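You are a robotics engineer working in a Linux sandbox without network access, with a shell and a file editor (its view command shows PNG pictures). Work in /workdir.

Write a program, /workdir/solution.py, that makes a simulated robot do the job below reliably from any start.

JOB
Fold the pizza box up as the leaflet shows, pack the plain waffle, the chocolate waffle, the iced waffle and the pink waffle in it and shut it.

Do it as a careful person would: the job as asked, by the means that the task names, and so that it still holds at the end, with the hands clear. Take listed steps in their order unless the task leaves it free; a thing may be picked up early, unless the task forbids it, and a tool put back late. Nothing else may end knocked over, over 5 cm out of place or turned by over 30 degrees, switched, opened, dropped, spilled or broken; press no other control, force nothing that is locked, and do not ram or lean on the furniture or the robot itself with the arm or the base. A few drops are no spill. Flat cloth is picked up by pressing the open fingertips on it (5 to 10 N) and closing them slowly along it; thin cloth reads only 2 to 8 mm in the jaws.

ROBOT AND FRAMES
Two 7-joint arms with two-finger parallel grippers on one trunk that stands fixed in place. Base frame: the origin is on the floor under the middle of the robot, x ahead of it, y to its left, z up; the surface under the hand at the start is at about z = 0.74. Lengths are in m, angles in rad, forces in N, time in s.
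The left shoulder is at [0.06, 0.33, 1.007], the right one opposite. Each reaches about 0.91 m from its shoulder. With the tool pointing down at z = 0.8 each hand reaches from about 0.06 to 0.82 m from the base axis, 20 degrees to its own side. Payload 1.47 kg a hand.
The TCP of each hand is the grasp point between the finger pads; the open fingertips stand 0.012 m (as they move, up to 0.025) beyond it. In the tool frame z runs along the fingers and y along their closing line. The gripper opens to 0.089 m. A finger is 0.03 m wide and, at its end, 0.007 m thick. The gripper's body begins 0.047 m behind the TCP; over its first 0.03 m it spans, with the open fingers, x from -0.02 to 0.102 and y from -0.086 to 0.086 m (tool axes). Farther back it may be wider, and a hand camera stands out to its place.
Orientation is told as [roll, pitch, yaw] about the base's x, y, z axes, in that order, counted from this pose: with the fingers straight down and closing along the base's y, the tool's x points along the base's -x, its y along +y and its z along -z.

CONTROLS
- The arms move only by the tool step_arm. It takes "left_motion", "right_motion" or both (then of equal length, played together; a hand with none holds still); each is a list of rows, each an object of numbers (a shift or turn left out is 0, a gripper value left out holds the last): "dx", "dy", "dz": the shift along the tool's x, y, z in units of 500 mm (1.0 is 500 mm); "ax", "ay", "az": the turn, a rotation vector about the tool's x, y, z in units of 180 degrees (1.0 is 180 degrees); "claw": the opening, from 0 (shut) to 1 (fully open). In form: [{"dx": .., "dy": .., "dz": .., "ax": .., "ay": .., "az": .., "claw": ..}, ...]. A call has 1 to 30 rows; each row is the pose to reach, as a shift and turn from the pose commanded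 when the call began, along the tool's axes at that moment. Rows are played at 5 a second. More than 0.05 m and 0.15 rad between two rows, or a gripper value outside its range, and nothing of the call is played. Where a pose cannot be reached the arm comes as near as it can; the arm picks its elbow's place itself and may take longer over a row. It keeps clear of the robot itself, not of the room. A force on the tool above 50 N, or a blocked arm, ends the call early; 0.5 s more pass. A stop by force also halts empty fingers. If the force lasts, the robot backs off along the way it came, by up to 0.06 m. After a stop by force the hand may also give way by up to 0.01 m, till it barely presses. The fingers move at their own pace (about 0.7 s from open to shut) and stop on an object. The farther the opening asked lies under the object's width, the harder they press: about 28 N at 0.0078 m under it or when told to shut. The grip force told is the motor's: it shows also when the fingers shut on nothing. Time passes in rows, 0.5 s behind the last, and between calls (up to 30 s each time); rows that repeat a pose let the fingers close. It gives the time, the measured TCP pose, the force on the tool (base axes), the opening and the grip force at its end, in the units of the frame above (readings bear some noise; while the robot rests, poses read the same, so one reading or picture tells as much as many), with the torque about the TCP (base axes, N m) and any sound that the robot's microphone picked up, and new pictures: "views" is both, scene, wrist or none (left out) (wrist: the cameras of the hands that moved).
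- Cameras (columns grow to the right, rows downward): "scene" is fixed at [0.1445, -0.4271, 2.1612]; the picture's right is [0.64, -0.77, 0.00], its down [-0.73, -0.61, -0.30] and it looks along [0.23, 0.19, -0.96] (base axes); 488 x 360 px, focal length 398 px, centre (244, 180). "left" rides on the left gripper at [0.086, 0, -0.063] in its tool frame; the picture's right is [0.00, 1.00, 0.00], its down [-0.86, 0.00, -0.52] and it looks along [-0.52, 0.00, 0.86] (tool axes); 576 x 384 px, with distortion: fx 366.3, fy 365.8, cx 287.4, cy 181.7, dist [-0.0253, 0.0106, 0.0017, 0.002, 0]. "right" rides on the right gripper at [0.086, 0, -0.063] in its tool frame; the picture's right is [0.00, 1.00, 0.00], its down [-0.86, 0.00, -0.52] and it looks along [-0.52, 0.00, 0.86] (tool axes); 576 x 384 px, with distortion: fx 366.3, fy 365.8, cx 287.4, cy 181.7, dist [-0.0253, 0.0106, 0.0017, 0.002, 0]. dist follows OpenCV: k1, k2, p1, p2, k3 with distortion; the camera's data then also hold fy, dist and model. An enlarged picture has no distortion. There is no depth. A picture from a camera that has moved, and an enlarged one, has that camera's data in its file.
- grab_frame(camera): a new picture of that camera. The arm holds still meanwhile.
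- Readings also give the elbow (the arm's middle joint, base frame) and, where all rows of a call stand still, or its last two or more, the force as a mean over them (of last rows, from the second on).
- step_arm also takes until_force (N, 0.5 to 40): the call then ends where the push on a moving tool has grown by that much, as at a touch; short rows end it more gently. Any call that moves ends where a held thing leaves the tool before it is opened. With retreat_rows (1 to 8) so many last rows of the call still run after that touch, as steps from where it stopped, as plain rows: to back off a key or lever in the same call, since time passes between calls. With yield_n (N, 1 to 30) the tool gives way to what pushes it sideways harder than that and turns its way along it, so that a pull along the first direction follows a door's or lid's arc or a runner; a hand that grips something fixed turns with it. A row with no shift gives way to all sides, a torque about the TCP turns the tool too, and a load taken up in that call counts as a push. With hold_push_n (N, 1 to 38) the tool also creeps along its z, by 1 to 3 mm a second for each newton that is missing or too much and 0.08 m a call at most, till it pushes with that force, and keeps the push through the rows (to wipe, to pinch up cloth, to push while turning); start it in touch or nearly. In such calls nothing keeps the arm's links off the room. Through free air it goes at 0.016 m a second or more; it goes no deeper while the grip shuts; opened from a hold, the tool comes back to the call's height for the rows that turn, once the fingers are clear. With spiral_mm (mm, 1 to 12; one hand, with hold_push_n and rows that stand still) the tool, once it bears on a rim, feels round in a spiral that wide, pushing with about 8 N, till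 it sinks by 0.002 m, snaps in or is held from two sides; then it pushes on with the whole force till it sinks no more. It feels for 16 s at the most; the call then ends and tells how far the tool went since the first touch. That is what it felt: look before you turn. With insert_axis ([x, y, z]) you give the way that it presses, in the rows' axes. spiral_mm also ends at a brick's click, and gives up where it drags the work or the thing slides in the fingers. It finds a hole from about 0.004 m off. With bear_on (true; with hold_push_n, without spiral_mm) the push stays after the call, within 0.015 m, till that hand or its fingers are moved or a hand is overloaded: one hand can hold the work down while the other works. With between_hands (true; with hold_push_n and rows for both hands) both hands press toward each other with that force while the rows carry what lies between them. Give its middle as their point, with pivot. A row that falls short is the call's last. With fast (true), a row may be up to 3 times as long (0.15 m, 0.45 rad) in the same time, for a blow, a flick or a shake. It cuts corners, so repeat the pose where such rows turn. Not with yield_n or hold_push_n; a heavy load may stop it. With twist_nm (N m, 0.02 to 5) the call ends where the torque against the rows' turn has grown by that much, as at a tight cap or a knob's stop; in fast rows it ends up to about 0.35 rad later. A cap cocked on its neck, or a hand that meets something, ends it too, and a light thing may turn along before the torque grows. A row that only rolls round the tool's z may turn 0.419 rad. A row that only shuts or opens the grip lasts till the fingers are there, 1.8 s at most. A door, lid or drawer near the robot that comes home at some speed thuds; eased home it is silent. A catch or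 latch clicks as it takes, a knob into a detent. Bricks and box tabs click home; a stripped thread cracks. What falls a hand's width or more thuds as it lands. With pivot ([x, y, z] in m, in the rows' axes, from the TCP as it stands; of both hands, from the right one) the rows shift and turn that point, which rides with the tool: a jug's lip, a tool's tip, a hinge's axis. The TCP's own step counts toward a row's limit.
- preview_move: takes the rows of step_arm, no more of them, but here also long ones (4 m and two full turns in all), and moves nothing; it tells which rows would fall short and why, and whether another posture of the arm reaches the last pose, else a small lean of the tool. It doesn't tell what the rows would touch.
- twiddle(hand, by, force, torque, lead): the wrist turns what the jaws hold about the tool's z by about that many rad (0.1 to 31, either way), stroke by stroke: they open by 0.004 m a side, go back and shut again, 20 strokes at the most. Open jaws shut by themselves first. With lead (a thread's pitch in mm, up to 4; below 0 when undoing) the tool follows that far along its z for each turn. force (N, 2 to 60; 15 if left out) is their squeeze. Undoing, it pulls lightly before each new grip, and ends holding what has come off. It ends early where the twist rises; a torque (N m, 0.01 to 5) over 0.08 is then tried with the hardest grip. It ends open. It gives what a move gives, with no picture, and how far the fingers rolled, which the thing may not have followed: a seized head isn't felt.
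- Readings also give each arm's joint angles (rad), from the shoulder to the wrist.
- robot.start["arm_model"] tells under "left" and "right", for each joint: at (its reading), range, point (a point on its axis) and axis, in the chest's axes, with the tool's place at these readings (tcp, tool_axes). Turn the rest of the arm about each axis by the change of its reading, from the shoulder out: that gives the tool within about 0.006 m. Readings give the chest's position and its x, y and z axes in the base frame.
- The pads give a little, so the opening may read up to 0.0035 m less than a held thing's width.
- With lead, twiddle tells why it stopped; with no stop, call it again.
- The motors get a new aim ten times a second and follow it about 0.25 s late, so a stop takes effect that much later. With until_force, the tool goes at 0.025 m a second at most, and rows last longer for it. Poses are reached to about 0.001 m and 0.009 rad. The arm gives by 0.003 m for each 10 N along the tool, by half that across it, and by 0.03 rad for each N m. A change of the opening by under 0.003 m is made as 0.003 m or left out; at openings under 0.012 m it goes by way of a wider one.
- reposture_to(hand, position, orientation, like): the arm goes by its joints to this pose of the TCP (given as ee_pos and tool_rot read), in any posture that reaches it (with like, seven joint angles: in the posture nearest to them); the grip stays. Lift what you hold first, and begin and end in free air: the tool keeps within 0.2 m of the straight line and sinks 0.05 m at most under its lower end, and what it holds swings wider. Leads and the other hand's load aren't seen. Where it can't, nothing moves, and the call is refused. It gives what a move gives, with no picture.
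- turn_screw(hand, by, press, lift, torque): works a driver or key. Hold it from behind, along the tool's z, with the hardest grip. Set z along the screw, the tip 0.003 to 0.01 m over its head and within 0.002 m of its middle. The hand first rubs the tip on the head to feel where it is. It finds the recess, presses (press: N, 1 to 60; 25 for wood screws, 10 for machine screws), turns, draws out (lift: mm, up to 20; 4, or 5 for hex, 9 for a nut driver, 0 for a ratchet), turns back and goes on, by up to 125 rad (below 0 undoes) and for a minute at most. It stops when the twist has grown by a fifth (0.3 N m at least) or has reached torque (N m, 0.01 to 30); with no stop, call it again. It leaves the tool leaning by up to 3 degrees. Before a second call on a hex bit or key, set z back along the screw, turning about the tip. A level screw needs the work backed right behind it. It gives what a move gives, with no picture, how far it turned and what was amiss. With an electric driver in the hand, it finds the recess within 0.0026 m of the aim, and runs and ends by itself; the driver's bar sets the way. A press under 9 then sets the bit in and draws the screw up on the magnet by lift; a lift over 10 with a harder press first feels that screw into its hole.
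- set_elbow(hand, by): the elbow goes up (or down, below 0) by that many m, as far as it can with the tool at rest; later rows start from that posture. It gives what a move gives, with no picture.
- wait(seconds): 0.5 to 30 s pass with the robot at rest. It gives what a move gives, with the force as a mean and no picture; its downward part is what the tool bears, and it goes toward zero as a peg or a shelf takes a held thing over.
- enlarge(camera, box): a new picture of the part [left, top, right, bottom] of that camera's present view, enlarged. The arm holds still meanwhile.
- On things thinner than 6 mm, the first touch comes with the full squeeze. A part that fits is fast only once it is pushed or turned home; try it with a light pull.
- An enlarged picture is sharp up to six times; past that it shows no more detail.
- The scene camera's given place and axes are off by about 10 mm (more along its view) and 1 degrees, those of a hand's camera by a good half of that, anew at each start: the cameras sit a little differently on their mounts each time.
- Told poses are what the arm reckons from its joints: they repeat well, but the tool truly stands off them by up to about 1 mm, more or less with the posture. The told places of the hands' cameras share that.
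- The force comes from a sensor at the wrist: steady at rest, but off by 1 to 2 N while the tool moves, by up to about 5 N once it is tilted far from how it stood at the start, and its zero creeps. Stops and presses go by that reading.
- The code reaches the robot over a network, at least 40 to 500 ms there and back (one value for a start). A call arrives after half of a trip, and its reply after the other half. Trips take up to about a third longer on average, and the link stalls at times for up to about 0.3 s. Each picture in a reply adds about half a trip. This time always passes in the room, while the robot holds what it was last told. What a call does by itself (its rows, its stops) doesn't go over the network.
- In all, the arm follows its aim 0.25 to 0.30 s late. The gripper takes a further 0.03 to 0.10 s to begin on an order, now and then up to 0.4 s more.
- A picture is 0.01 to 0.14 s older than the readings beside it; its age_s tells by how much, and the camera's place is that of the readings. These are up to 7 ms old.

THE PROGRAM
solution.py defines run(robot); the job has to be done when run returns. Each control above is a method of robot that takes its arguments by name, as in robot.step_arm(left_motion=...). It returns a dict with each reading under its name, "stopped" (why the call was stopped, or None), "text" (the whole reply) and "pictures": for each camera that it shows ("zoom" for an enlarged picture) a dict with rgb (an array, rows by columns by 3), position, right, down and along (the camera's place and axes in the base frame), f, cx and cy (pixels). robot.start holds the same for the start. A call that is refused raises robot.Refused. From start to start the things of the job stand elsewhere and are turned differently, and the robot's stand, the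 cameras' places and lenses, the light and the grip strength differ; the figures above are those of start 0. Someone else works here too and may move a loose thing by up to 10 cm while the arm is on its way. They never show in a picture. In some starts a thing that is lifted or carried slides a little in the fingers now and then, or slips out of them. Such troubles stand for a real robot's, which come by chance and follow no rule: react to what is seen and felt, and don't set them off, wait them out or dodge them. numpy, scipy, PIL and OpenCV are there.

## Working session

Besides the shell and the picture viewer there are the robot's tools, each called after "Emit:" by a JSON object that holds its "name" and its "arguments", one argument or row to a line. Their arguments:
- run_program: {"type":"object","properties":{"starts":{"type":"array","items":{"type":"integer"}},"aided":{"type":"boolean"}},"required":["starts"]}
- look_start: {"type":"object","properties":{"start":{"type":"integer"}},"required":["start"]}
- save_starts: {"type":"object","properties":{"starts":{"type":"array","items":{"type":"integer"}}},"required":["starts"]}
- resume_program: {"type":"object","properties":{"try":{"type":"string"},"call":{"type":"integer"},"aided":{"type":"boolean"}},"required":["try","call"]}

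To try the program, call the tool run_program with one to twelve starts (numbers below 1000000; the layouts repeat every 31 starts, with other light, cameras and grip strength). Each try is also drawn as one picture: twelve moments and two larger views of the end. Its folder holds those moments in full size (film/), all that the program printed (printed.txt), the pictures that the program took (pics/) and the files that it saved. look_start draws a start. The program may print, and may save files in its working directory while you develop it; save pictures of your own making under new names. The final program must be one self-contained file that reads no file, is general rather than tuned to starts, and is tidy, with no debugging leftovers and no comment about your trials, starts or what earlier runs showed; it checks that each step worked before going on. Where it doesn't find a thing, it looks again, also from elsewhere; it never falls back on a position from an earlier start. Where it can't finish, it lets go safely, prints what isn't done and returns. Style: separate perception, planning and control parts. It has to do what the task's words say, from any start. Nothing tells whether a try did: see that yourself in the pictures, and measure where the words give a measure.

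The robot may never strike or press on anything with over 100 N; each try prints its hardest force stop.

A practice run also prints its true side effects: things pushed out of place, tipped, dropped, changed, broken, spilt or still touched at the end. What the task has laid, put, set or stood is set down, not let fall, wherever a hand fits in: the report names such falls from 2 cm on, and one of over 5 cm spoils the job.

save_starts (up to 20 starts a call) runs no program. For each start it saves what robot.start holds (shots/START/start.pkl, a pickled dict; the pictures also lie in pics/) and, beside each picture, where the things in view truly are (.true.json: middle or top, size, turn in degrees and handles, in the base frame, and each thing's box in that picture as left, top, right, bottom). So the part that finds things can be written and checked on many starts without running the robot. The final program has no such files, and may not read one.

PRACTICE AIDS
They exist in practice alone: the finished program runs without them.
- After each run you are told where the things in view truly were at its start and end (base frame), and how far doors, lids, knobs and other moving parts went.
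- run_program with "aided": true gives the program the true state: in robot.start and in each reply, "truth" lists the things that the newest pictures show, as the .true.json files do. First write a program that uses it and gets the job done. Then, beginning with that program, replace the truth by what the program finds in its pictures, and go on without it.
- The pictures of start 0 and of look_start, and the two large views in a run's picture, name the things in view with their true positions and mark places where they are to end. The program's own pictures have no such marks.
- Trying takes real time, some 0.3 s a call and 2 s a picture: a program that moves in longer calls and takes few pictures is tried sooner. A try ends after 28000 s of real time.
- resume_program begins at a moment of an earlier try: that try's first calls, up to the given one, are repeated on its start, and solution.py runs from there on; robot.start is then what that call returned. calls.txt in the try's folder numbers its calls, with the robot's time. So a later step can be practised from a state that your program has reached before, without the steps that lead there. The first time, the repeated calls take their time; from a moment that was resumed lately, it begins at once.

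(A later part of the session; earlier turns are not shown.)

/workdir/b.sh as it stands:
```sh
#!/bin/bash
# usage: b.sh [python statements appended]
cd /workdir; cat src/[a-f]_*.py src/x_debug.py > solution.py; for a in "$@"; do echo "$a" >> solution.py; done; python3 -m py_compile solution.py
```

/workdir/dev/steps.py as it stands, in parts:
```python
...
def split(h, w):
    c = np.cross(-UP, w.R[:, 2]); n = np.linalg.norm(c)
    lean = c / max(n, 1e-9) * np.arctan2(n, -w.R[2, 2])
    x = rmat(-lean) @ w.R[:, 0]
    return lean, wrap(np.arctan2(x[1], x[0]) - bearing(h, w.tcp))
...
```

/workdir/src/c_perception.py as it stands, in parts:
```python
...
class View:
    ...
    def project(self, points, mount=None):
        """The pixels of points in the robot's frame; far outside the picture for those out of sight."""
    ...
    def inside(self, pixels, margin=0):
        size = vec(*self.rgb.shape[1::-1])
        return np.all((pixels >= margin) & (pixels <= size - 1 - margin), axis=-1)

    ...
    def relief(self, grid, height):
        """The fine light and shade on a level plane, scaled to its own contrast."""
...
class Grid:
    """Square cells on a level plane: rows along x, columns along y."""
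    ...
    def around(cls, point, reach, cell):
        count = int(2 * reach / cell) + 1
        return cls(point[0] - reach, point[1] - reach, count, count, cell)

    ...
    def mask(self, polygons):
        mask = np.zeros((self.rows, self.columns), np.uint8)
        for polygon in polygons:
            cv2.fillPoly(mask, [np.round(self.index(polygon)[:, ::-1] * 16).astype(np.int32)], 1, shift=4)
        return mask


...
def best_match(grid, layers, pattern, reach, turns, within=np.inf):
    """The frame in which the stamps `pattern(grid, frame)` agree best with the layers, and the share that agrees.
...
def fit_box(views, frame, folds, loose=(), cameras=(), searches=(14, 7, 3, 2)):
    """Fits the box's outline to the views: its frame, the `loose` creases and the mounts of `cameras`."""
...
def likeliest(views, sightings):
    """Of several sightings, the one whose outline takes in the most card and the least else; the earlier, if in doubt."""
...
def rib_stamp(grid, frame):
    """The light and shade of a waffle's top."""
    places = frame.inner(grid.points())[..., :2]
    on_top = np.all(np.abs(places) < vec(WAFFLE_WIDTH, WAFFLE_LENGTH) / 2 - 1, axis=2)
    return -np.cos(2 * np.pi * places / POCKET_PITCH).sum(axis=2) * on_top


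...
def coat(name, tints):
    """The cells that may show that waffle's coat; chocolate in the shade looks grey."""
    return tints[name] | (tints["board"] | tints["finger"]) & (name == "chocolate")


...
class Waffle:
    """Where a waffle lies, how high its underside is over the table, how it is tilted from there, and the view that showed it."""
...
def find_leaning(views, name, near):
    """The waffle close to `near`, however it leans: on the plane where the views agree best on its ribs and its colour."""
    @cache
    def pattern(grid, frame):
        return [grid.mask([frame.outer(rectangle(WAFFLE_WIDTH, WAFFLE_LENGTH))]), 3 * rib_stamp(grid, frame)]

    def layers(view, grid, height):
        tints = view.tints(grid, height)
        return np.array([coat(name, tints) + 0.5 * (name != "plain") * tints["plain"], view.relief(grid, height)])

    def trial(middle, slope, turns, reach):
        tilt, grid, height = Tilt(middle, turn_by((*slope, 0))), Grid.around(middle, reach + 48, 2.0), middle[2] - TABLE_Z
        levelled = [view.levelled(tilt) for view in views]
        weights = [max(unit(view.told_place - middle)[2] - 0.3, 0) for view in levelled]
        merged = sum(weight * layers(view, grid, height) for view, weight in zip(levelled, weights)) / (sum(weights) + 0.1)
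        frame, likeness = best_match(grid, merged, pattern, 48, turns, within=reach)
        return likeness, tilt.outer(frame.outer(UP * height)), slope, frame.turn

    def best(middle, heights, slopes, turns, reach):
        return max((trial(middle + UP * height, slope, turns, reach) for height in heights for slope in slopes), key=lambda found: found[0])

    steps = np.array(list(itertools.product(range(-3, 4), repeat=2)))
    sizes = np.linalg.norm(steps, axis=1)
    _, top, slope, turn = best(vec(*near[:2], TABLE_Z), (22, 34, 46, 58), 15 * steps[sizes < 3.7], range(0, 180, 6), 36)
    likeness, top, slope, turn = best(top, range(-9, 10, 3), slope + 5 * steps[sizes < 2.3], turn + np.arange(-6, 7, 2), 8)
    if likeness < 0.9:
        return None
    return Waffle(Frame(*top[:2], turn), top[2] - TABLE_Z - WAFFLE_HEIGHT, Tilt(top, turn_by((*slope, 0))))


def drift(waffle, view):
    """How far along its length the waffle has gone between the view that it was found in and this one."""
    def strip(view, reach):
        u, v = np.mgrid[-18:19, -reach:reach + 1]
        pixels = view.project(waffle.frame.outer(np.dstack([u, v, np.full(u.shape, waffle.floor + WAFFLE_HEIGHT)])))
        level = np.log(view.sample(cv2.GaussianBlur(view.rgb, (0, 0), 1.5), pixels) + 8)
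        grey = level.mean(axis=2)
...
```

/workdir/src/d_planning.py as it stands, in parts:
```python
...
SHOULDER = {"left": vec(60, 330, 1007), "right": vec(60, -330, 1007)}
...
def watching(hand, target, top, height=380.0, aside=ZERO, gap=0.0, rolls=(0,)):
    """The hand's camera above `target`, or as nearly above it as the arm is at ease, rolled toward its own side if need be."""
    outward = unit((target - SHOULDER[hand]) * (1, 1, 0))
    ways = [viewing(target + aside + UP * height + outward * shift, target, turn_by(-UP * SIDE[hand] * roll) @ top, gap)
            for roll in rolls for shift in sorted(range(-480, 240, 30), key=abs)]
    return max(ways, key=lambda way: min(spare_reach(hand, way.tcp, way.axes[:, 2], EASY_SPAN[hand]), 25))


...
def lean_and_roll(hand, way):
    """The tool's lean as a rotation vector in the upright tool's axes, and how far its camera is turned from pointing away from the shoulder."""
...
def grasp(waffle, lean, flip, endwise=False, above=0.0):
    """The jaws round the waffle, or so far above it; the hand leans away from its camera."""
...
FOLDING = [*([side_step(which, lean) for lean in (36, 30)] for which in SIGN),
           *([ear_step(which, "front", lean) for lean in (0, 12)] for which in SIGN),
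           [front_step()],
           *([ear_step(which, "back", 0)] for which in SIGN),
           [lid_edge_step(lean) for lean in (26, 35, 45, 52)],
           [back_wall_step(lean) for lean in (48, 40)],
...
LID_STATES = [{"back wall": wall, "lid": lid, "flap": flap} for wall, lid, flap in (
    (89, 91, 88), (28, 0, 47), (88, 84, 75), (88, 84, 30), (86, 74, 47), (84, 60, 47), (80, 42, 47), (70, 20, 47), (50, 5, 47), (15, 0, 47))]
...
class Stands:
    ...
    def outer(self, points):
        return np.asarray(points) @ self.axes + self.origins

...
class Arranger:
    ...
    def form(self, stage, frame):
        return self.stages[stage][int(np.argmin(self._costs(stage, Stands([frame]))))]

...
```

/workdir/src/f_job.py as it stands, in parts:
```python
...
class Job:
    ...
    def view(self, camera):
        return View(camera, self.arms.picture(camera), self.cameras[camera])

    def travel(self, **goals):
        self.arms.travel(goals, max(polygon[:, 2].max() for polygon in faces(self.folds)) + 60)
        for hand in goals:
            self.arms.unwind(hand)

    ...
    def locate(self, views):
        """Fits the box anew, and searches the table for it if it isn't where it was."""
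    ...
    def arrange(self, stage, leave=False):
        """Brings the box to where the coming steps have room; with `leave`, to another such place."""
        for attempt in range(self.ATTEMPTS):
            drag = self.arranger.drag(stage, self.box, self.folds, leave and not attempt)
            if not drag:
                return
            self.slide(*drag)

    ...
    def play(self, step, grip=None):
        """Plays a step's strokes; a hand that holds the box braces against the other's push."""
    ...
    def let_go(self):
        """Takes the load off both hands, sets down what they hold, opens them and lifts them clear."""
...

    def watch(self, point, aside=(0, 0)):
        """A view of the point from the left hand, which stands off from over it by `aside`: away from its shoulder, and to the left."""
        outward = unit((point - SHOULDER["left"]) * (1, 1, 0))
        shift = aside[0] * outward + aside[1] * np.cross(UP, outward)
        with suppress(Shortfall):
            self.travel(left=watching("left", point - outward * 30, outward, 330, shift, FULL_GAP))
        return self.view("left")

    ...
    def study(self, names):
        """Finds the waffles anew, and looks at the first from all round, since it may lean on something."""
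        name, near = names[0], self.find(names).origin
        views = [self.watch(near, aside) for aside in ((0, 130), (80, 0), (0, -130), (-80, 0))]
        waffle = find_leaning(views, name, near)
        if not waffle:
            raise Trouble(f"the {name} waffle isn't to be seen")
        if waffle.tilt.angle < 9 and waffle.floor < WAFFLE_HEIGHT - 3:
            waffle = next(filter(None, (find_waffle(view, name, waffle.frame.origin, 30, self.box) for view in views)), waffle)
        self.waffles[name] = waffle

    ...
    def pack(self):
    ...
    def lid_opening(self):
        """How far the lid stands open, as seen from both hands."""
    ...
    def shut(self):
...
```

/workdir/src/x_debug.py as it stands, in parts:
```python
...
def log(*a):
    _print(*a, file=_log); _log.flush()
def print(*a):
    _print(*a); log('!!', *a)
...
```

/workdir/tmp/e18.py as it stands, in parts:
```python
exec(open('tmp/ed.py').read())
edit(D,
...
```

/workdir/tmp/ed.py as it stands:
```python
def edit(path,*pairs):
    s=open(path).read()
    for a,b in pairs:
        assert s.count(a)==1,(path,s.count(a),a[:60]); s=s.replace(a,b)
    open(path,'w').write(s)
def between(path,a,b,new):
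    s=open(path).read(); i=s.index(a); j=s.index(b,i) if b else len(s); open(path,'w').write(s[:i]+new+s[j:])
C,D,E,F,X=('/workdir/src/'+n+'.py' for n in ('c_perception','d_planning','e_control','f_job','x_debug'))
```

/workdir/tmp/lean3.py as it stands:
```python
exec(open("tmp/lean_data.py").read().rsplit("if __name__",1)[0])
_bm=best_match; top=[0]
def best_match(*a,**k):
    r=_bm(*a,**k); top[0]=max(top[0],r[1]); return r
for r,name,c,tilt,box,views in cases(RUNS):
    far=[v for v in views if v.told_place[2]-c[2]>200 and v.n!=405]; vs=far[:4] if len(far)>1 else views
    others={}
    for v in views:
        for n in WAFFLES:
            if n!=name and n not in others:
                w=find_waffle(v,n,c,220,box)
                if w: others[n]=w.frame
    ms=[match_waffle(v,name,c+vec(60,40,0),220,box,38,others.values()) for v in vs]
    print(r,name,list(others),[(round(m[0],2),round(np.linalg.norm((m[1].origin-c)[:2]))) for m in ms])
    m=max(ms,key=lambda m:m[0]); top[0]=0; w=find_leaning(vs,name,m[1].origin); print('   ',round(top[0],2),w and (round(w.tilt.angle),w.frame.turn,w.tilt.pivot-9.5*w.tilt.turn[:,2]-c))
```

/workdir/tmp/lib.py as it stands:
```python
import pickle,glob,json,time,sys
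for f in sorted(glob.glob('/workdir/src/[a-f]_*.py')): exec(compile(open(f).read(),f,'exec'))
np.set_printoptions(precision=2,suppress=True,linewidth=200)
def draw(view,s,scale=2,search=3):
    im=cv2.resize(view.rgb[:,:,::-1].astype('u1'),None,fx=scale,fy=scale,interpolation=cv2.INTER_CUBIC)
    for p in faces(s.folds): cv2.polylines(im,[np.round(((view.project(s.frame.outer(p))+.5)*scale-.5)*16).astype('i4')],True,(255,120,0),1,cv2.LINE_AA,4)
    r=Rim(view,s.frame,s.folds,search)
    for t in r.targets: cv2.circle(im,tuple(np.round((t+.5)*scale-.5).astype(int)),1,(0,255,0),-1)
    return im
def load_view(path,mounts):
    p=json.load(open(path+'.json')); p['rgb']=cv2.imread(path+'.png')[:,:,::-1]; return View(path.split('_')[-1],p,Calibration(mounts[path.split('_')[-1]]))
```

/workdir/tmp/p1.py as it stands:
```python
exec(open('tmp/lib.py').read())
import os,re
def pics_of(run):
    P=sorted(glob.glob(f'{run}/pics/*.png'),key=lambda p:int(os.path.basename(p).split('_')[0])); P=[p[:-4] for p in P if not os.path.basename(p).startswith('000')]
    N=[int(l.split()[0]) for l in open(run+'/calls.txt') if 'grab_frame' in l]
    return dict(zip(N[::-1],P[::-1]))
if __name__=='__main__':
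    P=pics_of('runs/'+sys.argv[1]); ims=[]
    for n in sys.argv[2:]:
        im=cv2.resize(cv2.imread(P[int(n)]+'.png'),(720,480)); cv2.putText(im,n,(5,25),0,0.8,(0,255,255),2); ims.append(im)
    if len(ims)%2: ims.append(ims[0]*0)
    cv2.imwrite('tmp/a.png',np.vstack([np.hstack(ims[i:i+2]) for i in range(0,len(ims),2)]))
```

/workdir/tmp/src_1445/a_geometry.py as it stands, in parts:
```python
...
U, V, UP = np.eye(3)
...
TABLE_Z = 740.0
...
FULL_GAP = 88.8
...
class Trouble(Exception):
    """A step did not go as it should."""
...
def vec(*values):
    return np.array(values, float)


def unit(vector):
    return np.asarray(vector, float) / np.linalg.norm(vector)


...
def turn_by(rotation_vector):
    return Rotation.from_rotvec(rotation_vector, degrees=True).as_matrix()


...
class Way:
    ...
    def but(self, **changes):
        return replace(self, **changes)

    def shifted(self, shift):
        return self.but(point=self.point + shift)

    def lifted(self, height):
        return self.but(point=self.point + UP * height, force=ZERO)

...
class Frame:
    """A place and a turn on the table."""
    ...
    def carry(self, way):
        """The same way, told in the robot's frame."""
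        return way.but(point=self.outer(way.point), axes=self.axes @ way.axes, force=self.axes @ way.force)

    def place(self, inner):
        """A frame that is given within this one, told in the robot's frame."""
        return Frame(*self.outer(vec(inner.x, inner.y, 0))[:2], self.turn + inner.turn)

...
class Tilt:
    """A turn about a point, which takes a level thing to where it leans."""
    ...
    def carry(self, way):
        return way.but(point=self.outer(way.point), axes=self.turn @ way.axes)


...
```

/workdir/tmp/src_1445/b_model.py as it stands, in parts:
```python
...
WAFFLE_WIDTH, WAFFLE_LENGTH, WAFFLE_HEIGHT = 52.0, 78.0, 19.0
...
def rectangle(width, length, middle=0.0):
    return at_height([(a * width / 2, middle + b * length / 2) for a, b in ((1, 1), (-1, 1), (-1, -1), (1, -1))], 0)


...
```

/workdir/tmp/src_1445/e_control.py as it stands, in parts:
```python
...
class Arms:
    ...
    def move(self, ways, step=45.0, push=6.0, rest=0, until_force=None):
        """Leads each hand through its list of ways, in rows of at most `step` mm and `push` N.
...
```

```bash
cd /workdir; sed -i 's/if likeness < 0.9:/if likeness < 0.75:/' src/c_perception.py; cat > tmp/t_lo.py <<'E'
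exec(open('tmp/p1.py').read().split("if __name__")[0])
r='runs/101_start1207'; P=pics_of(r); st=pickle.load(open(r+'/state_13.pkl','rb'))
for calls,box in (((378,379),Frame(537.9,-81.3,0.2)),((395,396),Frame(538.2,-67.4,0.3))):
    views=[load_view(P[n],st['mounts']) for n in calls]; sightings=[]; t0=time.time()
    for shifts in ((0,),(-18,18)):
        sightings += [fit_box(views, box.place(Frame(0, shift, 0)), {**st['folds'], **state}, tuple(state)) for shift in shifts for state in LID_STATES]
        s=likeliest(views,sightings); print(s.frame,round(s.agreement,2),[round(s.folds[k]) for k in ('back wall','lid','flap')],round(time.time()-t0))
E
python3 tmp/t_lo.py; cat > tmp/t_jam.py <<'E'
def TEST(job):
    stage = len(FOLDING) + 1
    job.arrange(stage); job.lid_opening(); step = job.arranger.form(stage, job.box)
    job.travel(left=job.box.carry(step.strokes[0].ways["left"][0])); job.locate([job.view("right")])
    strokes = list(step.strokes); st = strokes[9]
    def weak(i, dv, dz=0): return st.ways['left'][i].shifted(vec(0, dv, dz))
    strokes[9] = replace(st, ways={'left': [st.ways['left'][0], st.ways['left'][1], weak(2, JAM), weak(3, JAM + 3), weak(4, JAM + 3), weak(5, JAM + 1), st.ways['left'][6]], 'right': st.ways['right']})
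    try: job.play(replace(step, strokes=strokes))
    except Trouble as t:
        log('trouble', t); job.let_go()
    job.shut()
JAM = 3.5
E
./b.sh "RESUME='/workdir/runs/101_start1207/state_13.pkl'" "$(cat tmp/t_jam.py)"
```

```text
Frame(x=np.float64(534.9568781054652), y=np.float64(-64.70855640532751), turn=np.float64(0.13416595452398763)) 0.12 [86, 62, 47] 2
Frame(x=np.float64(537.9750221570258), y=np.float64(-59.27996250305048), turn=np.float64(0.2334453750622918)) 0.51 [87, 83, 75] 6
Frame(x=np.float64(535.8954562506912), y=np.float64(-46.298210073679826), turn=np.float64(-0.34600467552017283)) 0.37 [87, 57, 47] 2
Frame(x=np.float64(538.835565432094), y=np.float64(-46.318576155951554), turn=np.float64(-0.2920522077698052)) 0.54 [87, 83, 76] 6
```

Emit:
{"name": "resume_program", "arguments": {
  "try": "101_start1207",
  "call": 354,
  "aided": true
}}

```text
start 1207: the program ran to its end; ended at 904 s after 40 calls; force stops 0; side effects: none; picture: runs/104_start1207/film.png
truly, at the start (base frame, m): pizza box middle [0.593, -0.23, 0.741], turned 168.0 degrees; plain waffle middle [0.807, 0.191, 0.757], turned 92.0 degrees; pizza box inside top [0.593, -0.231, 0.743], turned 168.0 degrees; chocolate waffle middle [0.805, 0.103, 0.757], turned 87.0 degrees; iced waffle middle [0.682, 0.194, 0.757], turned 85.0 degrees; pink waffle middle [0.68, 0.106, 0.757], turned 91.0 degrees; pizza box right side middle [0.47, -0.203, 0.741], turned to 0.0 degrees (shut 90.0, open 0.0); pizza box right front ear middle [0.499, -0.074, 0.741], turned to -0.0 degrees (shut 90.0, open 0.0); pizza box right back ear middle [0.443, -0.33, 0.741], turned to 0.0 degrees (shut 90.0, open 0.0); pizza box front wall middle [0.621, -0.102, 0.741], turned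 to -0.0 degrees (shut 90.0, open 0.0); pizza box wall top middle [0.627, -0.075, 0.741], turned to 0.0 degrees (shut 90.0, open 0.0); pizza box inner wall middle [0.632, -0.049, 0.741], turned to 0.0 degrees (shut 90.0, open 0.0); pizza box back wall middle [0.565, -0.358, 0.741], turned to -0.0 degrees (shut 90.0, open 0.0); pizza box left side middle [0.716, -0.256, 0.741], turned to 0.0 degrees (shut 90.0, open 0.0); pizza box left front ear middle [0.744, -0.127, 0.741], turned to -0.0 degrees (shut 90.0, open 0.0)
truly, at the end (base frame, m): pizza box middle [0.535, -0.07, 0.741], turned -180.0 degrees; pizza box inside top [0.535, -0.071, 0.743], turned -180.0 degrees; pizza box wall top middle [0.535, 0.034, 0.789], turned to 90.7 degrees (shut 90.0, open 0.0); pizza box lid middle [0.535, -0.077, 0.788], turned to 93.5 degrees (shut 90.0, open 0.0); pizza box lid flap middle [0.535, 0.026, 0.766], turned to 86.1 degrees (shut 90.0, open 0.0); pizza box inner wall middle [0.535, 0.03, 0.766], turned to 88.4 degrees (shut 90.0, open 0.0); pizza box front wall middle [0.535, 0.037, 0.766], turned to 89.4 degrees (shut 90.0, open 0.0); pizza box left lid wing middle [0.63, -0.073, 0.769], turned to 98.1 degrees (shut 90.0, open 0.0); pizza box back wall middle [0.536, -0.177, 0.766], turned to 87.5 degrees (shut 90.0, open 0.0); pizza box right lid wing middle [0.44, -0.074, 0.769], turned to 95.5 degrees (shut 90.0, open 0.0); pizza box left side middle [0.637, -0.069, 0.766], turned to 89.9 degrees (shut 90.0, open 0.0); pizza box right side middle [0.434, -0.07, 0.766], turned to 90.2 degrees (shut 90.0, open 0.0); waffle board middle [0.744, 0.149, 0.744], turned 89.0 degrees
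truly, parts that move: pizza box right side turns from 90 (shut) to 0 (open) degrees: 0 at the start, 0 to 90.3 on the way, 90.2 at the end; pizza box right front ear turns from 90 (shut) to 0 (open) degrees: -0 at the start, -0 to 89.6 on the way, 89.6 at the end; pizza box right back ear turns from 90 (shut) to 0 (open) degrees: 0 at the start, 0 to 90 on the way, 89.4 at the end; pizza box front wall turns from 90 (shut) to 0 (open) degrees: -0 at the start, -0 to 89.4 on the way, 89.4 at the end; pizza box wall top turns from 90 (shut) to 0 (open) degrees: 0 at the start, 0 to 90.7 on the way, 90.7 at the end; pizza box inner wall turns from 90 (shut) to 0 (open) degrees: 0 at the start, 0 to 88.5 on the way, 88.4 at the end; pizza box back wall turns from 90 (shut) to 0 (open) degrees: -0 at the start, -0 to 90.5 on the way, 87.5 at the end; pizza box left side turns from 90 (shut) to 0 (open) degrees: 0 at the start, 0 to 89.9 on the way, 89.9 at the end
```

```bash
cd /workdir; grep -v " fit left+right" runs/104*/log.txt | cut -c1-200
```

```text
  opening 153.4 43 fW=99 nW=96 FL=48
  #359 fit right [538.1 -80.1   0.4] agr 0.71 err [ 1.1 -0.1  0.4] [28.  -1.1 43.6]
  play shut form 1 margin [23.6]
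    #361 [0. 0. 0.] [-0.  0. -0.] [ 0. -0.  0.] [-1.1  0.1 -0.4] nW=96 FL=48
    #363 [0. 0. 0.] [0. 0. 0.] [ 0. -0. -0.] [-1.1  0.1 -0.4] fW=99 FL=48
    #364 [0. 0. 0.] [ 0. -0. -0.] [ 0. -0. -0.] [-1.1  1.1 -0.4] LID=6 fW=99 nW=96 FL=48
    #365 [ 0. -1.  1.] [0. 1. 2.] [ 0. -0. -0.] [-1.1  2.1 -0.4] BW=90 LID=60 FL=48
    #366 [0. 0. 0.] [ 0.  0. -1.] [ 1. -0.  1.] [-1.1  2.1 -0.4] BW=90 LID=60 fW=99 nW=96 FL=48
    #367 [0. 0. 0.] [ 0. -1.  0.] [1. 0. 2.] [-1.1  2.1 -0.4] BW=90 LID=59 fW=99 nW=96 FL=48
    #368 [0. 0. 0.] [-0. -1.  0.] [0. 0. 0.] [-1.1  2.1 -0.4] BW=90 LID=64 fW=99 nW=96 FL=48
    #369 [0. 0. 0.] [ 0.  1. -0.] [-0. -1.  0.] [-1.1  2.1 -0.4] BW=90 LID=64 nW=96 FL=48
    #370 [0. 0. 0.] [1. 1. 0.] [-0. -1.  0.] [-1.1  2.1 -0.4] BW=90 LID=71 FL=48
    #371 [0. 0. 0.] [1. 1. 0.] [ 0. -4.  8.] [-1.1  4.1 -0.4] BW=89 LID=80 FL=91
trouble the flap has caught on the front wall
== 13 call 375 t=865 BW=86
  opening 10.5 88 BW=86 LID=83 fW=98 nW=96 FL=87
  #380 fit right [536.8 -74.1   0.5] agr 0.66 err [ 1.8 -0.1 -0.5] [87.1 82.4 88. ]
  play shut form 1 margin [20.]
    #382 [0. 0. 0.] [ 0. -1. -0.] [0. 0. 0.] [-1.8  0.1  0.5] BW=86 LID=83 fW=98 nW=96 FL=87
    #383 [0. 0. 0.] [-0. -0.  0.] [ 0. -0.  0.] [-1.8  0.1  0.5] BW=86 LID=83 fW=98 nW=96 FL=87
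    #385 [0. 0. 0.] [0. 0. 0.] [ 0. -1. -0.] [-1.8  0.1  0.5] BW=86 LID=83 fW=98 nW=96 FL=87
    #386 [0. 0. 0.] [0. 0. 0.] [ 0. -0. -0.] [-1.8  0.1  0.5] BW=86 LID=83 fW=98 nW=96 FL=87
    #388 [0. 0. 0.] [0. 0. 0.] [-0. -1.  0.] [-1.8  4.1 -0.5] BW=87 LID=85 fW=98 nW=96 FL=90
    #389 [0. 0. 0.] [0. 1. 0.] [ 0. -0.  0.] [-1.8  4.1 -0.5] BW=88 LID=94 nW=96 FL=86
    #390 [0. 0. 0.] [0. 0. 0.] [ 0. -1.  0.] [-1.8  4.1 -0.5] BW=88 LID=94 fW=98 nW=96 FL=86
    #391 [0. 0. 0.] [ 0.  0. -0.] [ 0. -1. -0.] [-1.8  4.1 -0.5] BW=88 LID=94 fW=98 nW=96 FL=86
  opening 3.3 71 BW=88 LID=94 fW=98 nW=96 FL=86
== 14 call 394 t=903 BW=88 LID=94 fW=98 nW=96 FL=86
end 903.2 BW=88 LID=94 fW=98 nW=96 FL=86
```

```bash
cd /workdir; cat > tmp/t_lean.py <<'E'
def TEST(job):
    bring = job.bring
    def bad(name, carry, held):
        if name not in DROPS: return bring(name, carry, held)
        u, v, turn, z = DROPS.pop(name)
        way = grasp(Waffle(job.box.place(Frame(u, v, turn)), z), carry.lean, -1, carry.endwise).but(tip=held.tip, gap=held.gap)
        if abs(lean_and_roll('left', way)[1]) > 100: way = grasp(Waffle(job.box.place(Frame(u, v, turn + 180)), z), carry.lean, -1, carry.endwise).but(tip=held.tip, gap=held.gap)
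        job.arms.travel({"left": way.lifted(72 - z)}, 0); job.arms.move({"left": [way]}, 10)
        job.arms.move({"left": [way.but(gap=80)]}, rest=3); job.arms.move({"left": [way.but(gap=80).lifted(40)]}); job.holding = False
        log('   DROPPED', name); raise Trouble('dropped')
    job.bring = bad
    job.pack(); job.shut()
E
./b.sh "RESUME='/workdir/runs/101_start1207/state_12.pkl'" "$(cat tmp/t_lean.py)" "DROPS=dict(plain=(30,128,0,56),chocolate=(80,-30,90,56),iced=(20,-20,60,30),pink=(-20,82,0,56))"
```

```text
(no output)
```

Emit:
{"name": "resume_program", "arguments": {
  "try": "101_start1207",
  "call": 286,
  "aided": true
}}

```text
start 1207: the program ran to its end; ended at 2532 s after 738 calls; force stops 0; side effects: plain waffle was let fall 2 cm into its place; picture: runs/105_start1207/film.png
truly, at the start (base frame, m): pizza box middle [0.593, -0.23, 0.741], turned 168.0 degrees; plain waffle middle [0.807, 0.191, 0.757], turned 92.0 degrees; pizza box inside top [0.593, -0.231, 0.743], turned 168.0 degrees; chocolate waffle middle [0.805, 0.103, 0.757], turned 87.0 degrees; iced waffle middle [0.682, 0.194, 0.757], turned 85.0 degrees; pink waffle middle [0.68, 0.106, 0.757], turned 91.0 degrees; pizza box right side middle [0.47, -0.203, 0.741], turned to 0.0 degrees (shut 90.0, open 0.0); pizza box right front ear middle [0.499, -0.074, 0.741], turned to -0.0 degrees (shut 90.0, open 0.0); pizza box right back ear middle [0.443, -0.33, 0.741], turned to 0.0 degrees (shut 90.0, open 0.0); pizza box front wall middle [0.621, -0.102, 0.741], turned to -0.0 degrees (shut 90.0, open 0.0); pizza box wall top middle [0.627, -0.075, 0.741], turned to 0.0 degrees (shut 90.0, open 0.0); pizza box inner wall middle [0.632, -0.049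, 0.741], turned to 0.0 degrees (shut 90.0, open 0.0); pizza box back wall middle [0.565, -0.358, 0.741], turned to -0.0 degrees (shut 90.0, open 0.0); pizza box left side middle [0.716, -0.256, 0.741], turned to 0.0 degrees (shut 90.0, open 0.0); pizza box left front ear middle [0.744, -0.127, 0.741], turned to -0.0 degrees (shut 90.0, open 0.0)
truly, at the end (base frame, m): pizza box middle [0.537, -0.08, 0.741], turned -180.0 degrees; plain waffle middle [0.567, 0.052, 0.776], turned 0.0 degrees; pizza box inside top [0.537, -0.082, 0.743], turned -180.0 degrees; chocolate waffle middle [0.805, 0.103, 0.757], turned 87.0 degrees; iced waffle middle [0.682, 0.194, 0.757], turned 85.0 degrees; pink waffle middle [0.68, 0.106, 0.757], turned 91.0 degrees; pizza box right lid wing middle [0.443, -0.315, 0.828], turned to 95.9 degrees (shut 90.0, open 0.0); pizza box lid middle [0.538, -0.32, 0.809], turned to -1.1 degrees (shut 90.0, open 0.0); pizza box lid flap middle [0.539, -0.416, 0.873], turned to 47.7 degrees (shut 90.0, open 0.0); pizza box left lid wing middle [0.633, -0.314, 0.827], turned to 98.8 degrees (shut 90.0, open 0.0); pizza box right back ear middle [0.463, -0.185, 0.765], turned to 87.4 degrees (shut 90.0, open 0.0); pizza box back wall middle [0.538, -0.208, 0.753], turned to 27.6 degrees (shut 90.0, open 0.0); pizza box left back ear middle [0.612, -0.183, 0.766], turned to 89.5 degrees (shut 90.0, open 0.0); pizza box right side middle [0.435, -0.081, 0.766], turned to 90.3 degrees (shut 90.0, open 0.0); pizza box left side middle [0.638, -0.079, 0.766], turned to 89.9 degrees (shut 90.0, open 0.0); pizza box wall top middle [0.536, 0.023, 0.789], turned to 90.7 degrees (shut 90.0, open 0.0)
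truly, parts that move: pizza box right side turns from 90 (shut) to 0 (open) degrees: 0 at the start, 0 to 161.2 on the way, 90.3 at the end; pizza box right front ear turns from 90 (shut) to 0 (open) degrees: -0 at the start, -78.7 to 164.3 on the way, 89.6 at the end; pizza box right back ear turns from 90 (shut) to 0 (open) degrees: 0 at the start, -78.7 to 167.4 on the way, 87.4 at the end; pizza box front wall turns from 90 (shut) to 0 (open) degrees: -0 at the start, -0.1 to 90.9 on the way, 89.4 at the end; pizza box wall top turns from 90 (shut) to 0 (open) degrees: 0 at the start, 0 to 96.9 on the way, 90.7 at the end; pizza box inner wall turns from 90 (shut) to 0 (open) degrees: 0 at the start, 0 to 108.2 on the way, 88.5 at the end; pizza box back wall turns from 90 (shut) to 0 (open) degrees: -0 at the start, -0.1 to 90.5 on the way, 27.6 at the end; pizza box left side turns from 90 (shut) to 0 (open) degrees: 0 at the start, 0 to 161.3 on the way, 89.9 at the end
trying again: dropped
trying again: the plain waffle isn't where it was
trying again: the plain waffle isn't where it was
trying again: the plain waffle isn't where it was
trying again: the plain waffle isn't where it was
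trying again: the plain waffle isn't where it was
trying again: the plain waffle isn't where it was
trying again: the plain waffle isn't where it was
trying again: the plain waffle isn't where it was
trying again: the plain waffle isn't where it was
trying again: the plain waffle isn't where it was
trying again: the plain waffle isn't where it was
trying again: the plain waffle isn't where it was
trying again: the plain waffle isn't where it was
trying again: the plain waffle isn't where it was
trying again: the plain waffle isn't where it was
trying again: the plain waffle isn't where it was
trying again: the plain waffle isn't where it was
trying again: the plain waffle isn't where it was
trying again: the plain waffle isn't where it was
trying again: the plain waffle isn't where it was
trying again: the plain waffle isn't where it was
trying again: the plain waffle isn't where it was
trying again: the plain waffle isn't where it was
```

```bash
cd /workdir; head -60 runs/105*/log.txt | cut -c1-220
```

```text
== 12 call 286 t=0 
  #288 fit right [538.1 -80.6   0.3] agr 0.63 err [ 1.1 -0.6  0.3]
  #290 spot plain [808. 192.  92.] 8.0 in box [271.6 270.9] err [ 1. -1.  0.] [0.807, 0.191, 0.757] 0
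  #290 spot chocolate [807. 104.  87.] 8.0 in box [270.  182.9] err [ 1.1 -1.9  0. ] [0.805, 0.103, 0.757] 0
  #290 spot iced [683. 195.  85.] 8.0 in box [146.6 274.7] err [ 1.1 -0.9  0. ] [0.682, 0.194, 0.757] 0
  #290 spot pink [681. 107.  90.] 8.0 in box [144.1 186.7] err [ 1. -1. -1.] [0.68, 0.106, 0.757] 0
  #292 fit right [538.1 -80.    0.4] agr 0.70 err [1.1 0.  0.4]
  #294 spot plain [807. 192.  92.] 8.0 in box [270.8 270.2] err [ 1. -0.  0.] [0.807, 0.191, 0.757] 0
  take plain 20 -1 False [ 36.5 -46.    0. ]
   drift 0
   gap 47.0 0.0481 2.1
   DROPPED plain
!! trying again: dropped
  #308 fit right [538.1 -81.1   0.5] agr 0.61 err [ 1.1 -1.1  0.5]
  #310 spot plain [0.567, 0.052, 0.776] 50
  #310 spot chocolate [806. 103.  85.] 8.0 in box [269.5 181.7] err [ 0.1 -1.  -2. ] [0.805, 0.103, 0.757] 0
  #310 spot iced [683. 195.  85.] 8.0 in box [147.3 274.8] err [ 1.1 -0.9  0. ] [0.682, 0.194, 0.757] 0
  #310 spot pink [681. 107.  90.] 8.0 in box [144.6 186.8] err [ 1. -1. -1.] [0.68, 0.106, 0.757] 0
  #312 spot plain [0.567, 0.052, 0.776] 50
  #314 spot plain [0.567, 0.052, 0.776] 50
  #316 spot plain [0.567, 0.052, 0.776] 50
  #318 spot plain [0.567, 0.052, 0.776] 50
  #320 spot plain [0.567, 0.052, 0.776] 50
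  #322 spot plain [560.1  55.9 160. ] 0.0 in box [ 23.2 136.8] err [ -6.9   3.9 -20. ] [0.567, 0.052, 0.776] 50
  #330 study plain [560.1  55.9] [560.1  53.1   0. ] 3 [-45.   0.] centre [560.1  46.4 755.1] [0.567, 0.052, 0.776] 0.0 50 15s
  #332 fit right [537.9 -79.9   0.4] agr 0.63 err [0.9 0.1 0.4]
  #334 spot plain [0.567, 0.052, 0.776] 50
!! trying again: the plain waffle isn't where it was
  #339 fit right [538.2 -79.7   0.4] agr 0.61 err [1.2 0.3 0.4]
  #341 spot plain [0.567, 0.052, 0.776] 50
  #341 spot chocolate [0.805, 0.103, 0.757] 0
  #341 spot iced [683.1 195.1  85. ] 8.0 in box [146.9 273.8] err [ 1.2 -1.   0. ] [0.682, 0.194, 0.757] 0
  #341 spot pink [681.1 107.1  90. ] 8.0 in box [144.3 185.8] err [ 1.1 -1.1 -1. ] [0.68, 0.106, 0.757] 0
  #343 spot plain [0.567, 0.052, 0.776] 50
  #343 spot chocolate [807. 104.  87.] 8.0 in box [270.1 181.8] err [ 1.1 -1.9  0. ] [0.805, 0.103, 0.757] 0
  #345 spot plain [0.567, 0.052, 0.776] 50
  #347 spot plain [0.567, 0.052, 0.776] 50
  #349 spot plain [0.567, 0.052, 0.776] 50
  #351 spot plain [0.567, 0.052, 0.776] 50
  #353 spot plain [560.2  56.3 160. ] 0.0 in box [ 23.  135.8] err [ -6.8   4.3 -20. ] [0.567, 0.052, 0.776] 50
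  #361 study plain [560.2  56.3] [560.2  53.4   0. ] 3 [-45.   0.] centre [560.2  46.7 755.1] [0.567, 0.052, 0.776] 0.0 50 16s
  #363 fit right [538.  -80.5   0.4] agr 0.64 err [ 1.  -0.5  0.4]
  #365 spot plain [0.567, 0.052, 0.776] 50
!! trying again: the plain waffle isn't where it was
  #370 fit right [538.1 -80.3   0.4] agr 0.66 err [ 1.1 -0.3  0.4]
  #372 spot plain [0.567, 0.052, 0.776] 50
  #372 spot chocolate [0.805, 0.103, 0.757] 0
  #372 spot iced [683.2 195.4  85. ] 8.0 in box [146.8 274.8] err [ 1.5 -1.1  0. ] [0.682, 0.194, 0.757] 0
  #372 spot pink [681.2 107.4  90. ] 8.0 in box [144.3 186.8] err [ 1.4 -1.2 -1. ] [0.68, 0.106, 0.757] 0
  #374 spot plain [0.567, 0.052, 0.776] 50
  #374 spot chocolate [807. 104.  87.] 8.0 in box [270.1 182.6] err [ 1.1 -1.9  0. ] [0.805, 0.103, 0.757] 0
  #376 spot plain [0.567, 0.052, 0.776] 50
  #378 spot plain [0.567, 0.052, 0.776] 50
  #380 spot plain [0.567, 0.052, 0.776] 50
  #382 spot plain [0.567, 0.052, 0.776] 50
  #384 spot plain [0.567, 0.052, 0.776] 50
  #392 study plain [564.1  47.7] [560.1  64.7   0. ] -8 [-45.   0.] centre [560.1  58.  744.3] [0.567, 0.052, 0.776] 0.0 50 16s
  #394 fit right [538.  -79.7   0.4] agr 0.67 err [1.  0.3 0.4]
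  #396 spot plain [568.1  42.7  90. ] -7.970562748477164 in box [ 31.  122.2] err [  1.1  -9.3 -90. ] [0.567, 0.052, 0.776] 50
!! trying again: the plain waffle isn't where it was
```

```bash
cd /workdir; python3 tmp/p1.py 105_start1207 324 326 328 330 334 322; python3 - <<'E'
exec(open('/workdir/tmp/p1.py').read().split("if __name__")[0])
r='runs/105_start1207'; P=pics_of(r); st=pickle.load(open(r+'/state_12.pkl','rb'))
for n in (310,312,314,316,318,320,322,324,326,328,330,334): print(n, load_view(P[n],st['mounts']).told_place-vec(567,52,776))
E
```

```text
310 [210.7 146.4 294.7]
312 [177.2  98.9 293.9]
314 [  -5.7 -151.8  294.2]
316 [102.4 -31.4 293.9]
318 [177.3 247.4 293.7]
320 [268.6 104.6 293.6]
322 [ 82.2  18.6 293.7]
324 [109.8  89.3 293.7]
326 [ 64.2 -34.4 293.7]
328 [ -16.1 -139.3  293.7]
330 [ 55.3 -29.4 294.3]
334 [ -6.5 162.3  64.6]
```

View /workdir/tmp/a.png

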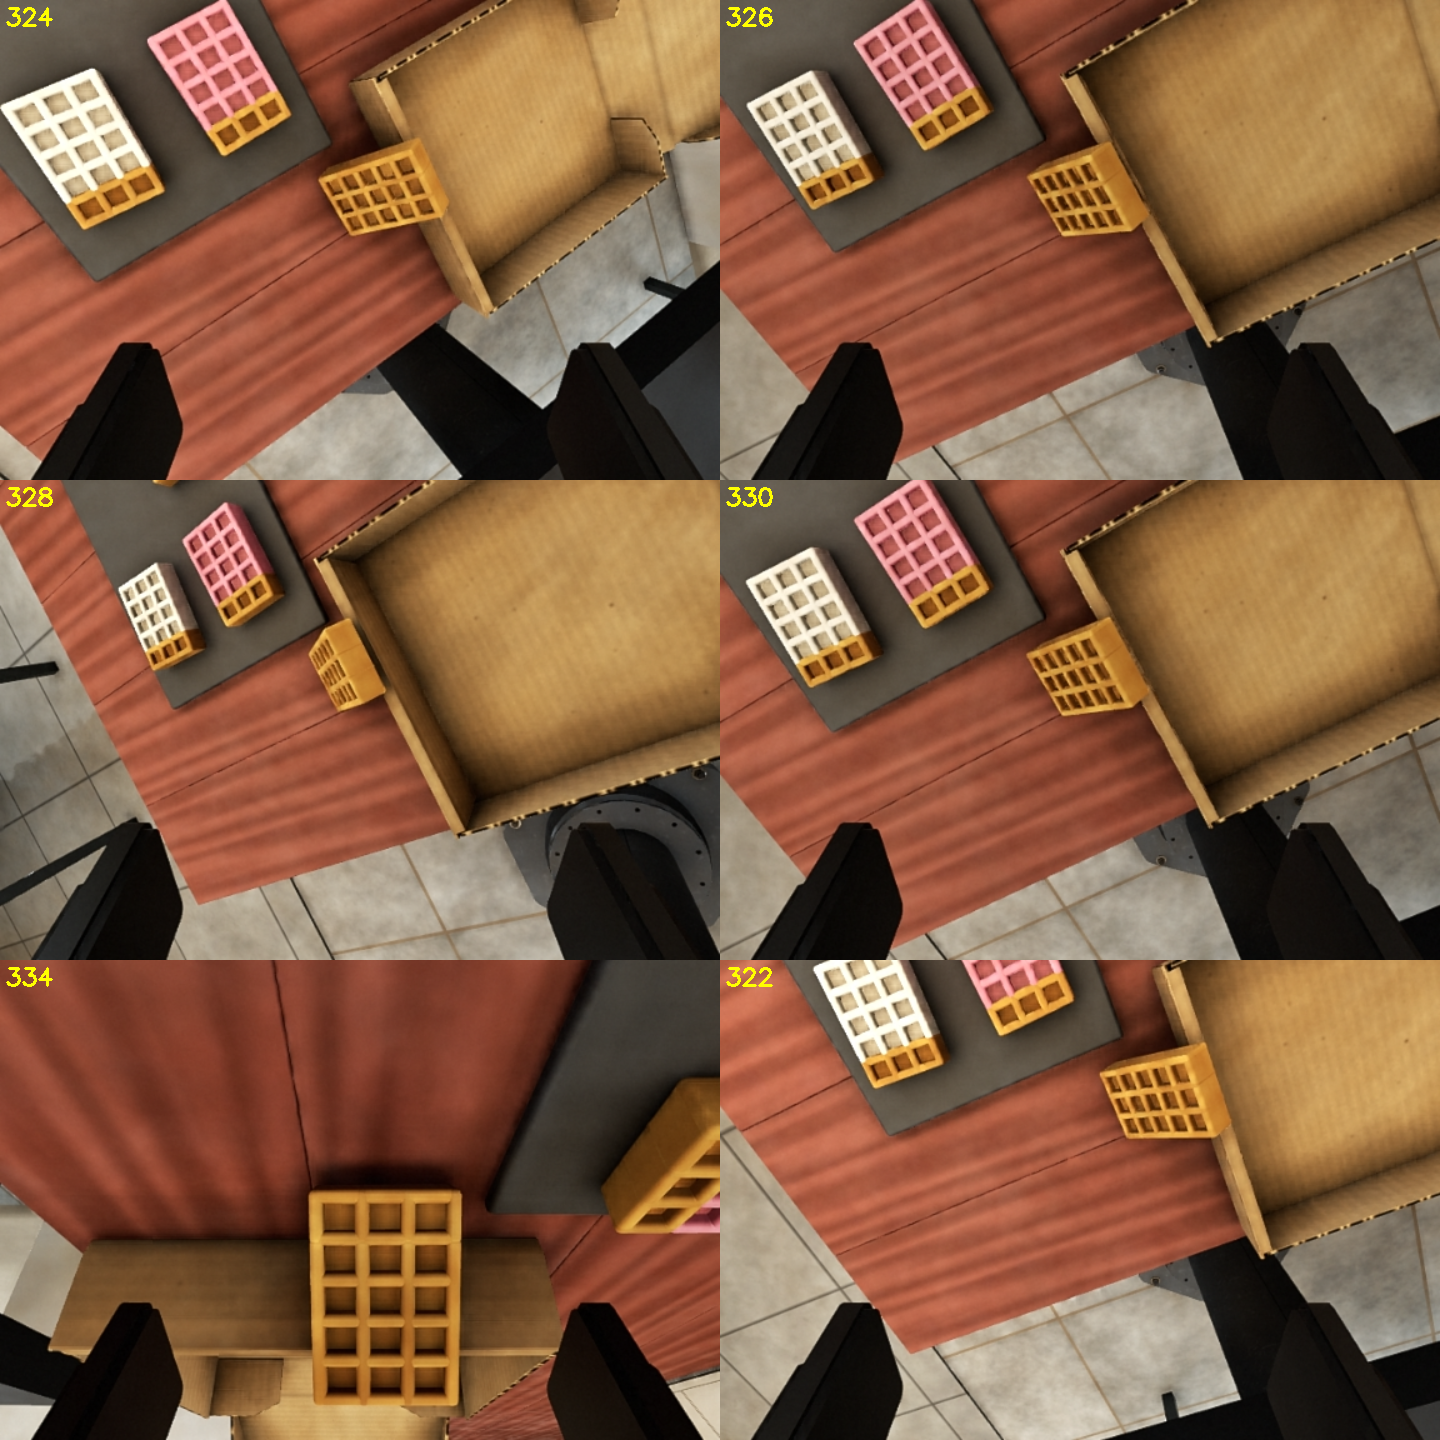

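```bash
cd /workdir; cat > tmp/lean4.py <<'E'
exec(open('/workdir/tmp/p1.py').read().split("if __name__")[0])
r='runs/105_start1207'; P=pics_of(r); st=pickle.load(open(r+'/state_12.pkl','rb'))
L=lambda *ns:[load_view(P[n],st['mounts']) for n in ns]
name='plain'
@cache
def pattern(grid, frame):
    return [grid.mask([frame.outer(rectangle(WAFFLE_WIDTH, WAFFLE_LENGTH))]), 3 * rib_stamp(grid, frame)]
def layers(view, grid, height):
    tints = view.tints(grid, height)
    return np.array([coat(name, tints) + 0.5 * (name != "plain") * tints["plain"], view.relief(grid, height)])
def trial(views,middle, slope, turns, reach):
    tilt, grid, height = Tilt(middle, turn_by((*slope, 0))), Grid.around(middle, reach + 48, 2.0), middle[2] - TABLE_Z
    levelled = [view.levelled(tilt) for view in views]
    weights = [max(unit(view.told_place - middle)[2] - 0.3, 0) for view in levelled]
    merged = sum(weight * layers(view, grid, height) for view, weight in zip(levelled, weights)) / (sum(weights) + 0.1)
    frame, likeness = best_match(grid, merged, pattern, 48, turns, within=reach)
    return likeness, tilt.outer(frame.outer(UP * height)), slope, frame.turn
for ns in ((324,326,328,330),(324,326,328,330,310,318),(324,326,328,330,334),(334,)):
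    vs=L(*ns); print(ns)
    for sl in (-35,-45,-50,-55,-60):
        print(sl,np.array([trial(vs,vec(567,59,z),vec(sl,0),[0],30)[0] for z in range(752,800,4)]))
E
python3 tmp/lean4.py
```

```text
(324, 326, 328, 330)
-35 [0.81 0.82 0.78 0.76 0.76 0.74 0.69 0.68 0.76 0.77 0.73 0.75]
-45 [1.07 1.07 1.04 0.91 0.76 0.89 0.99 1.05 0.99 0.95 0.89 0.83]
-50 [0.99 1.04 1.04 0.96 0.79 0.98 1.12 1.24 1.21 1.1  0.89 0.83]
-55 [0.78 0.82 0.84 0.86 0.86 0.9  0.94 1.02 1.02 1.   0.87 0.84]
-60 [0.67 0.69 0.7  0.75 0.77 0.78 0.78 0.79 0.77 0.79 0.78 0.81]
(324, 326, 328, 330, 310, 318)
-35 [0.56 0.55 0.51 0.49 0.5  0.51 0.49 0.45 0.45 0.46 0.45 0.44]
-45 [0.66 0.61 0.58 0.52 0.49 0.5  0.55 0.61 0.6  0.58 0.55 0.5 ]
-50 [0.61 0.58 0.54 0.5  0.49 0.51 0.59 0.68 0.69 0.63 0.53 0.5 ]
-55 [0.47 0.47 0.47 0.44 0.42 0.45 0.48 0.53 0.55 0.56 0.49 0.48]
-60 [0.37 0.39 0.39 0.4  0.39 0.37 0.37 0.4  0.41 0.41 0.43 0.44]
(324, 326, 328, 330, 334)
-35 [0.66 0.69 0.7  0.72 0.71 0.74 0.75 0.73 0.73 0.76 0.72 0.6 ]
-45 [0.7  0.83 0.85 0.76 0.77 0.87 0.86 1.   1.03 0.93 0.72 0.63]
-50 [0.57 0.72 0.84 0.79 0.83 0.93 0.83 1.1  1.2  0.99 0.72 0.65]
-55 [0.61 0.75 0.81 0.86 0.88 0.86 0.9  1.04 1.07 0.98 0.8  0.66]
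-60 [0.75 0.81 0.85 0.86 0.89 0.93 0.96 0.98 0.95 0.92 0.9  0.81]
(334,)
-35 [0.67 0.67 0.67 0.65 0.74 0.8  0.85 0.9  0.9  0.89 0.88 0.83]
-45 [0.65 0.78 0.82 0.88 0.94 0.98 1.04 1.08 1.08 1.09 1.04 0.93]
-50 [0.77 0.92 0.96 0.99 1.03 1.04 1.09 1.1  1.1  1.05 1.01 0.94]
-55 [0.92 0.99 1.   1.02 1.02 1.04 1.06 1.06 1.05 1.01 0.98 0.93]
-60 [1.02 1.04 1.05 1.06 1.06 1.08 1.07 1.04 1.   0.99 0.98 0.95]
```

```bash
cd /workdir; python3 - <<'E'
exec(open('tmp/ed.py').read())
between(C,'''    def best(middle, heights, slopes, turns, reach):''','''    if likeness < 0.75:''','''    def best(middle, heights, slopes, turns, reach):
        trials = (trial(middle + UP * height, slope, turns, reach) for height in heights for slope in slopes)
        return max(trials, key=lambda found: found[0])

    def refined(found):
        for size in (6, 4, 2):
            _, middle, slope, turn = found
            found = best(middle, (0, -0.7 * size, 0.7 * size), slope + size * steps[sizes < 1.5], turn + np.arange(-4, 5, 2), 8)
        return found

    views = [view for view in views if view.inside(view.project(near), 30)]
    if len(views) < 2:
        return None
    steps = np.array(list(itertools.product(range(-4, 5), repeat=2)))
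    sizes = np.linalg.norm(steps, axis=1)
    rough = [best(vec(*near[:2], TABLE_Z), [height], 14 * steps[sizes < 4.2], range(0, 180, 6), 36) for height in range(22, 63, 8)]
    likeness, top, slope, turn = max(map(refined, rough), key=lambda found: found[0])
''')
edit(F,('''    def watch(self, point, aside=(0, 0)):
        """A view of the point from the left hand, which stands off from over it by `aside`: away from its shoulder, and to the left."""
        outward = unit((point - SHOULDER["left"]) * (1, 1, 0))
        shift = aside[0] * outward + aside[1] * np.cross(UP, outward)
        with suppress(Shortfall):
            self.travel(left=watching("left", point - outward * 30, outward, 330, shift, FULL_GAP))
''','''    def watch(self, point, aside=0.0):
        """A view of the point from the left hand, which stands off from over it by `aside` to the left."""
        outward = unit((point - SHOULDER["left"]) * (1, 1, 0))
        with suppress(Shortfall):
            self.travel(left=watching("left", point - outward * 30, outward, 330, aside * np.cross(UP, outward), FULL_GAP))
'''),
('''        views = [self.watch(near, aside) for aside in ((0, 130), (80, 0), (0, -130), (-80, 0))]
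''','''        views = [self.watch(near, aside) for aside in (-150, -50, 50, 150)] + [self.view("right")]
'''))
E
cat >> tmp/lean3.py <<'E'
r='runs/105_start1207'; P=pics_of(r); st=pickle.load(open(r+'/state_12.pkl','rb'))
for ns,near in (((324,326,328,330),vec(560,56,740)),((324,326,328,330,308),vec(560,56,740)),((386,388,390,392,370),vec(564,47.7,740)),((324,326,328,330,308),vec(560,-56,740))):
    t0=time.time(); top[0]=0; w=find_leaning([load_view(P[n],st['mounts']) for n in ns],'plain',near); print(ns,round(time.time()-t0),round(top[0],2),w and (round(w.tilt.angle),w.frame.turn,w.tilt.pivot-9.5*w.tilt.turn[:,2]-vec(567,52,776)))
E
python3 tmp/lean3.py
```

```text
076_start1029 iced ['plain', 'chocolate'] [(np.float32(0.3), 19), (np.float32(0.71), 6)]
    1.1 (41, np.int64(76), array([ 1.56,  0.48, -0.41]))
076_start1030 pink [] [(np.float32(0.84), 8), (np.float32(0.72), 9)]
    1.28 (15, np.int64(74), array([0.65, 0.39, 0.24]))
076_start1040 pink ['plain', 'chocolate', 'iced'] [(np.float32(0.41), 17), (np.float32(0.44), 17), (np.float32(0.27), 13), (np.float32(0.24), 84)]
    1.14 (40, np.int64(90), array([ 0.57, -2.  ,  0.74]))
078_start1071 plain [] [(np.float32(0.71), 3), (np.float32(0.71), 3), (np.float32(0.72), 4), (np.float32(0.69), 4)]
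    1.37 (36, np.int64(82), array([ 0.15,  1.06, -1.37]))
101_start1199 plain ['chocolate', 'iced', 'pink'] [(np.float32(0.73), 11), (np.float32(0.8), 2), (np.float32(0.48), 10), (np.float32(0.7), 2)]
    1.27 (40, np.int64(42), array([-1.01, -1.64, -0.44]))
101_start1199 plain ['chocolate', 'iced', 'pink'] [(np.float32(0.65), 3), (np.float32(0.8), 2), (np.float32(0.47), 4), (np.float32(0.7), 3)]
    1.27 (40, np.int64(38), array([-1.08, -1.71, -0.04]))
(324, 326, 328, 330) 41 1.28 (50, np.int64(0), array([ 1.  ,  0.24, -0.55]))
(324, 326, 328, 330, 308) 47 1.28 (50, np.int64(0), array([ 1.  ,  0.24, -0.55]))
(386, 388, 390, 392, 370) 48 1.26 (50, np.int64(0), array([ 1.  ,  0.72, -1.15]))
(324, 326, 328, 330, 308) 44 0.39 None
```

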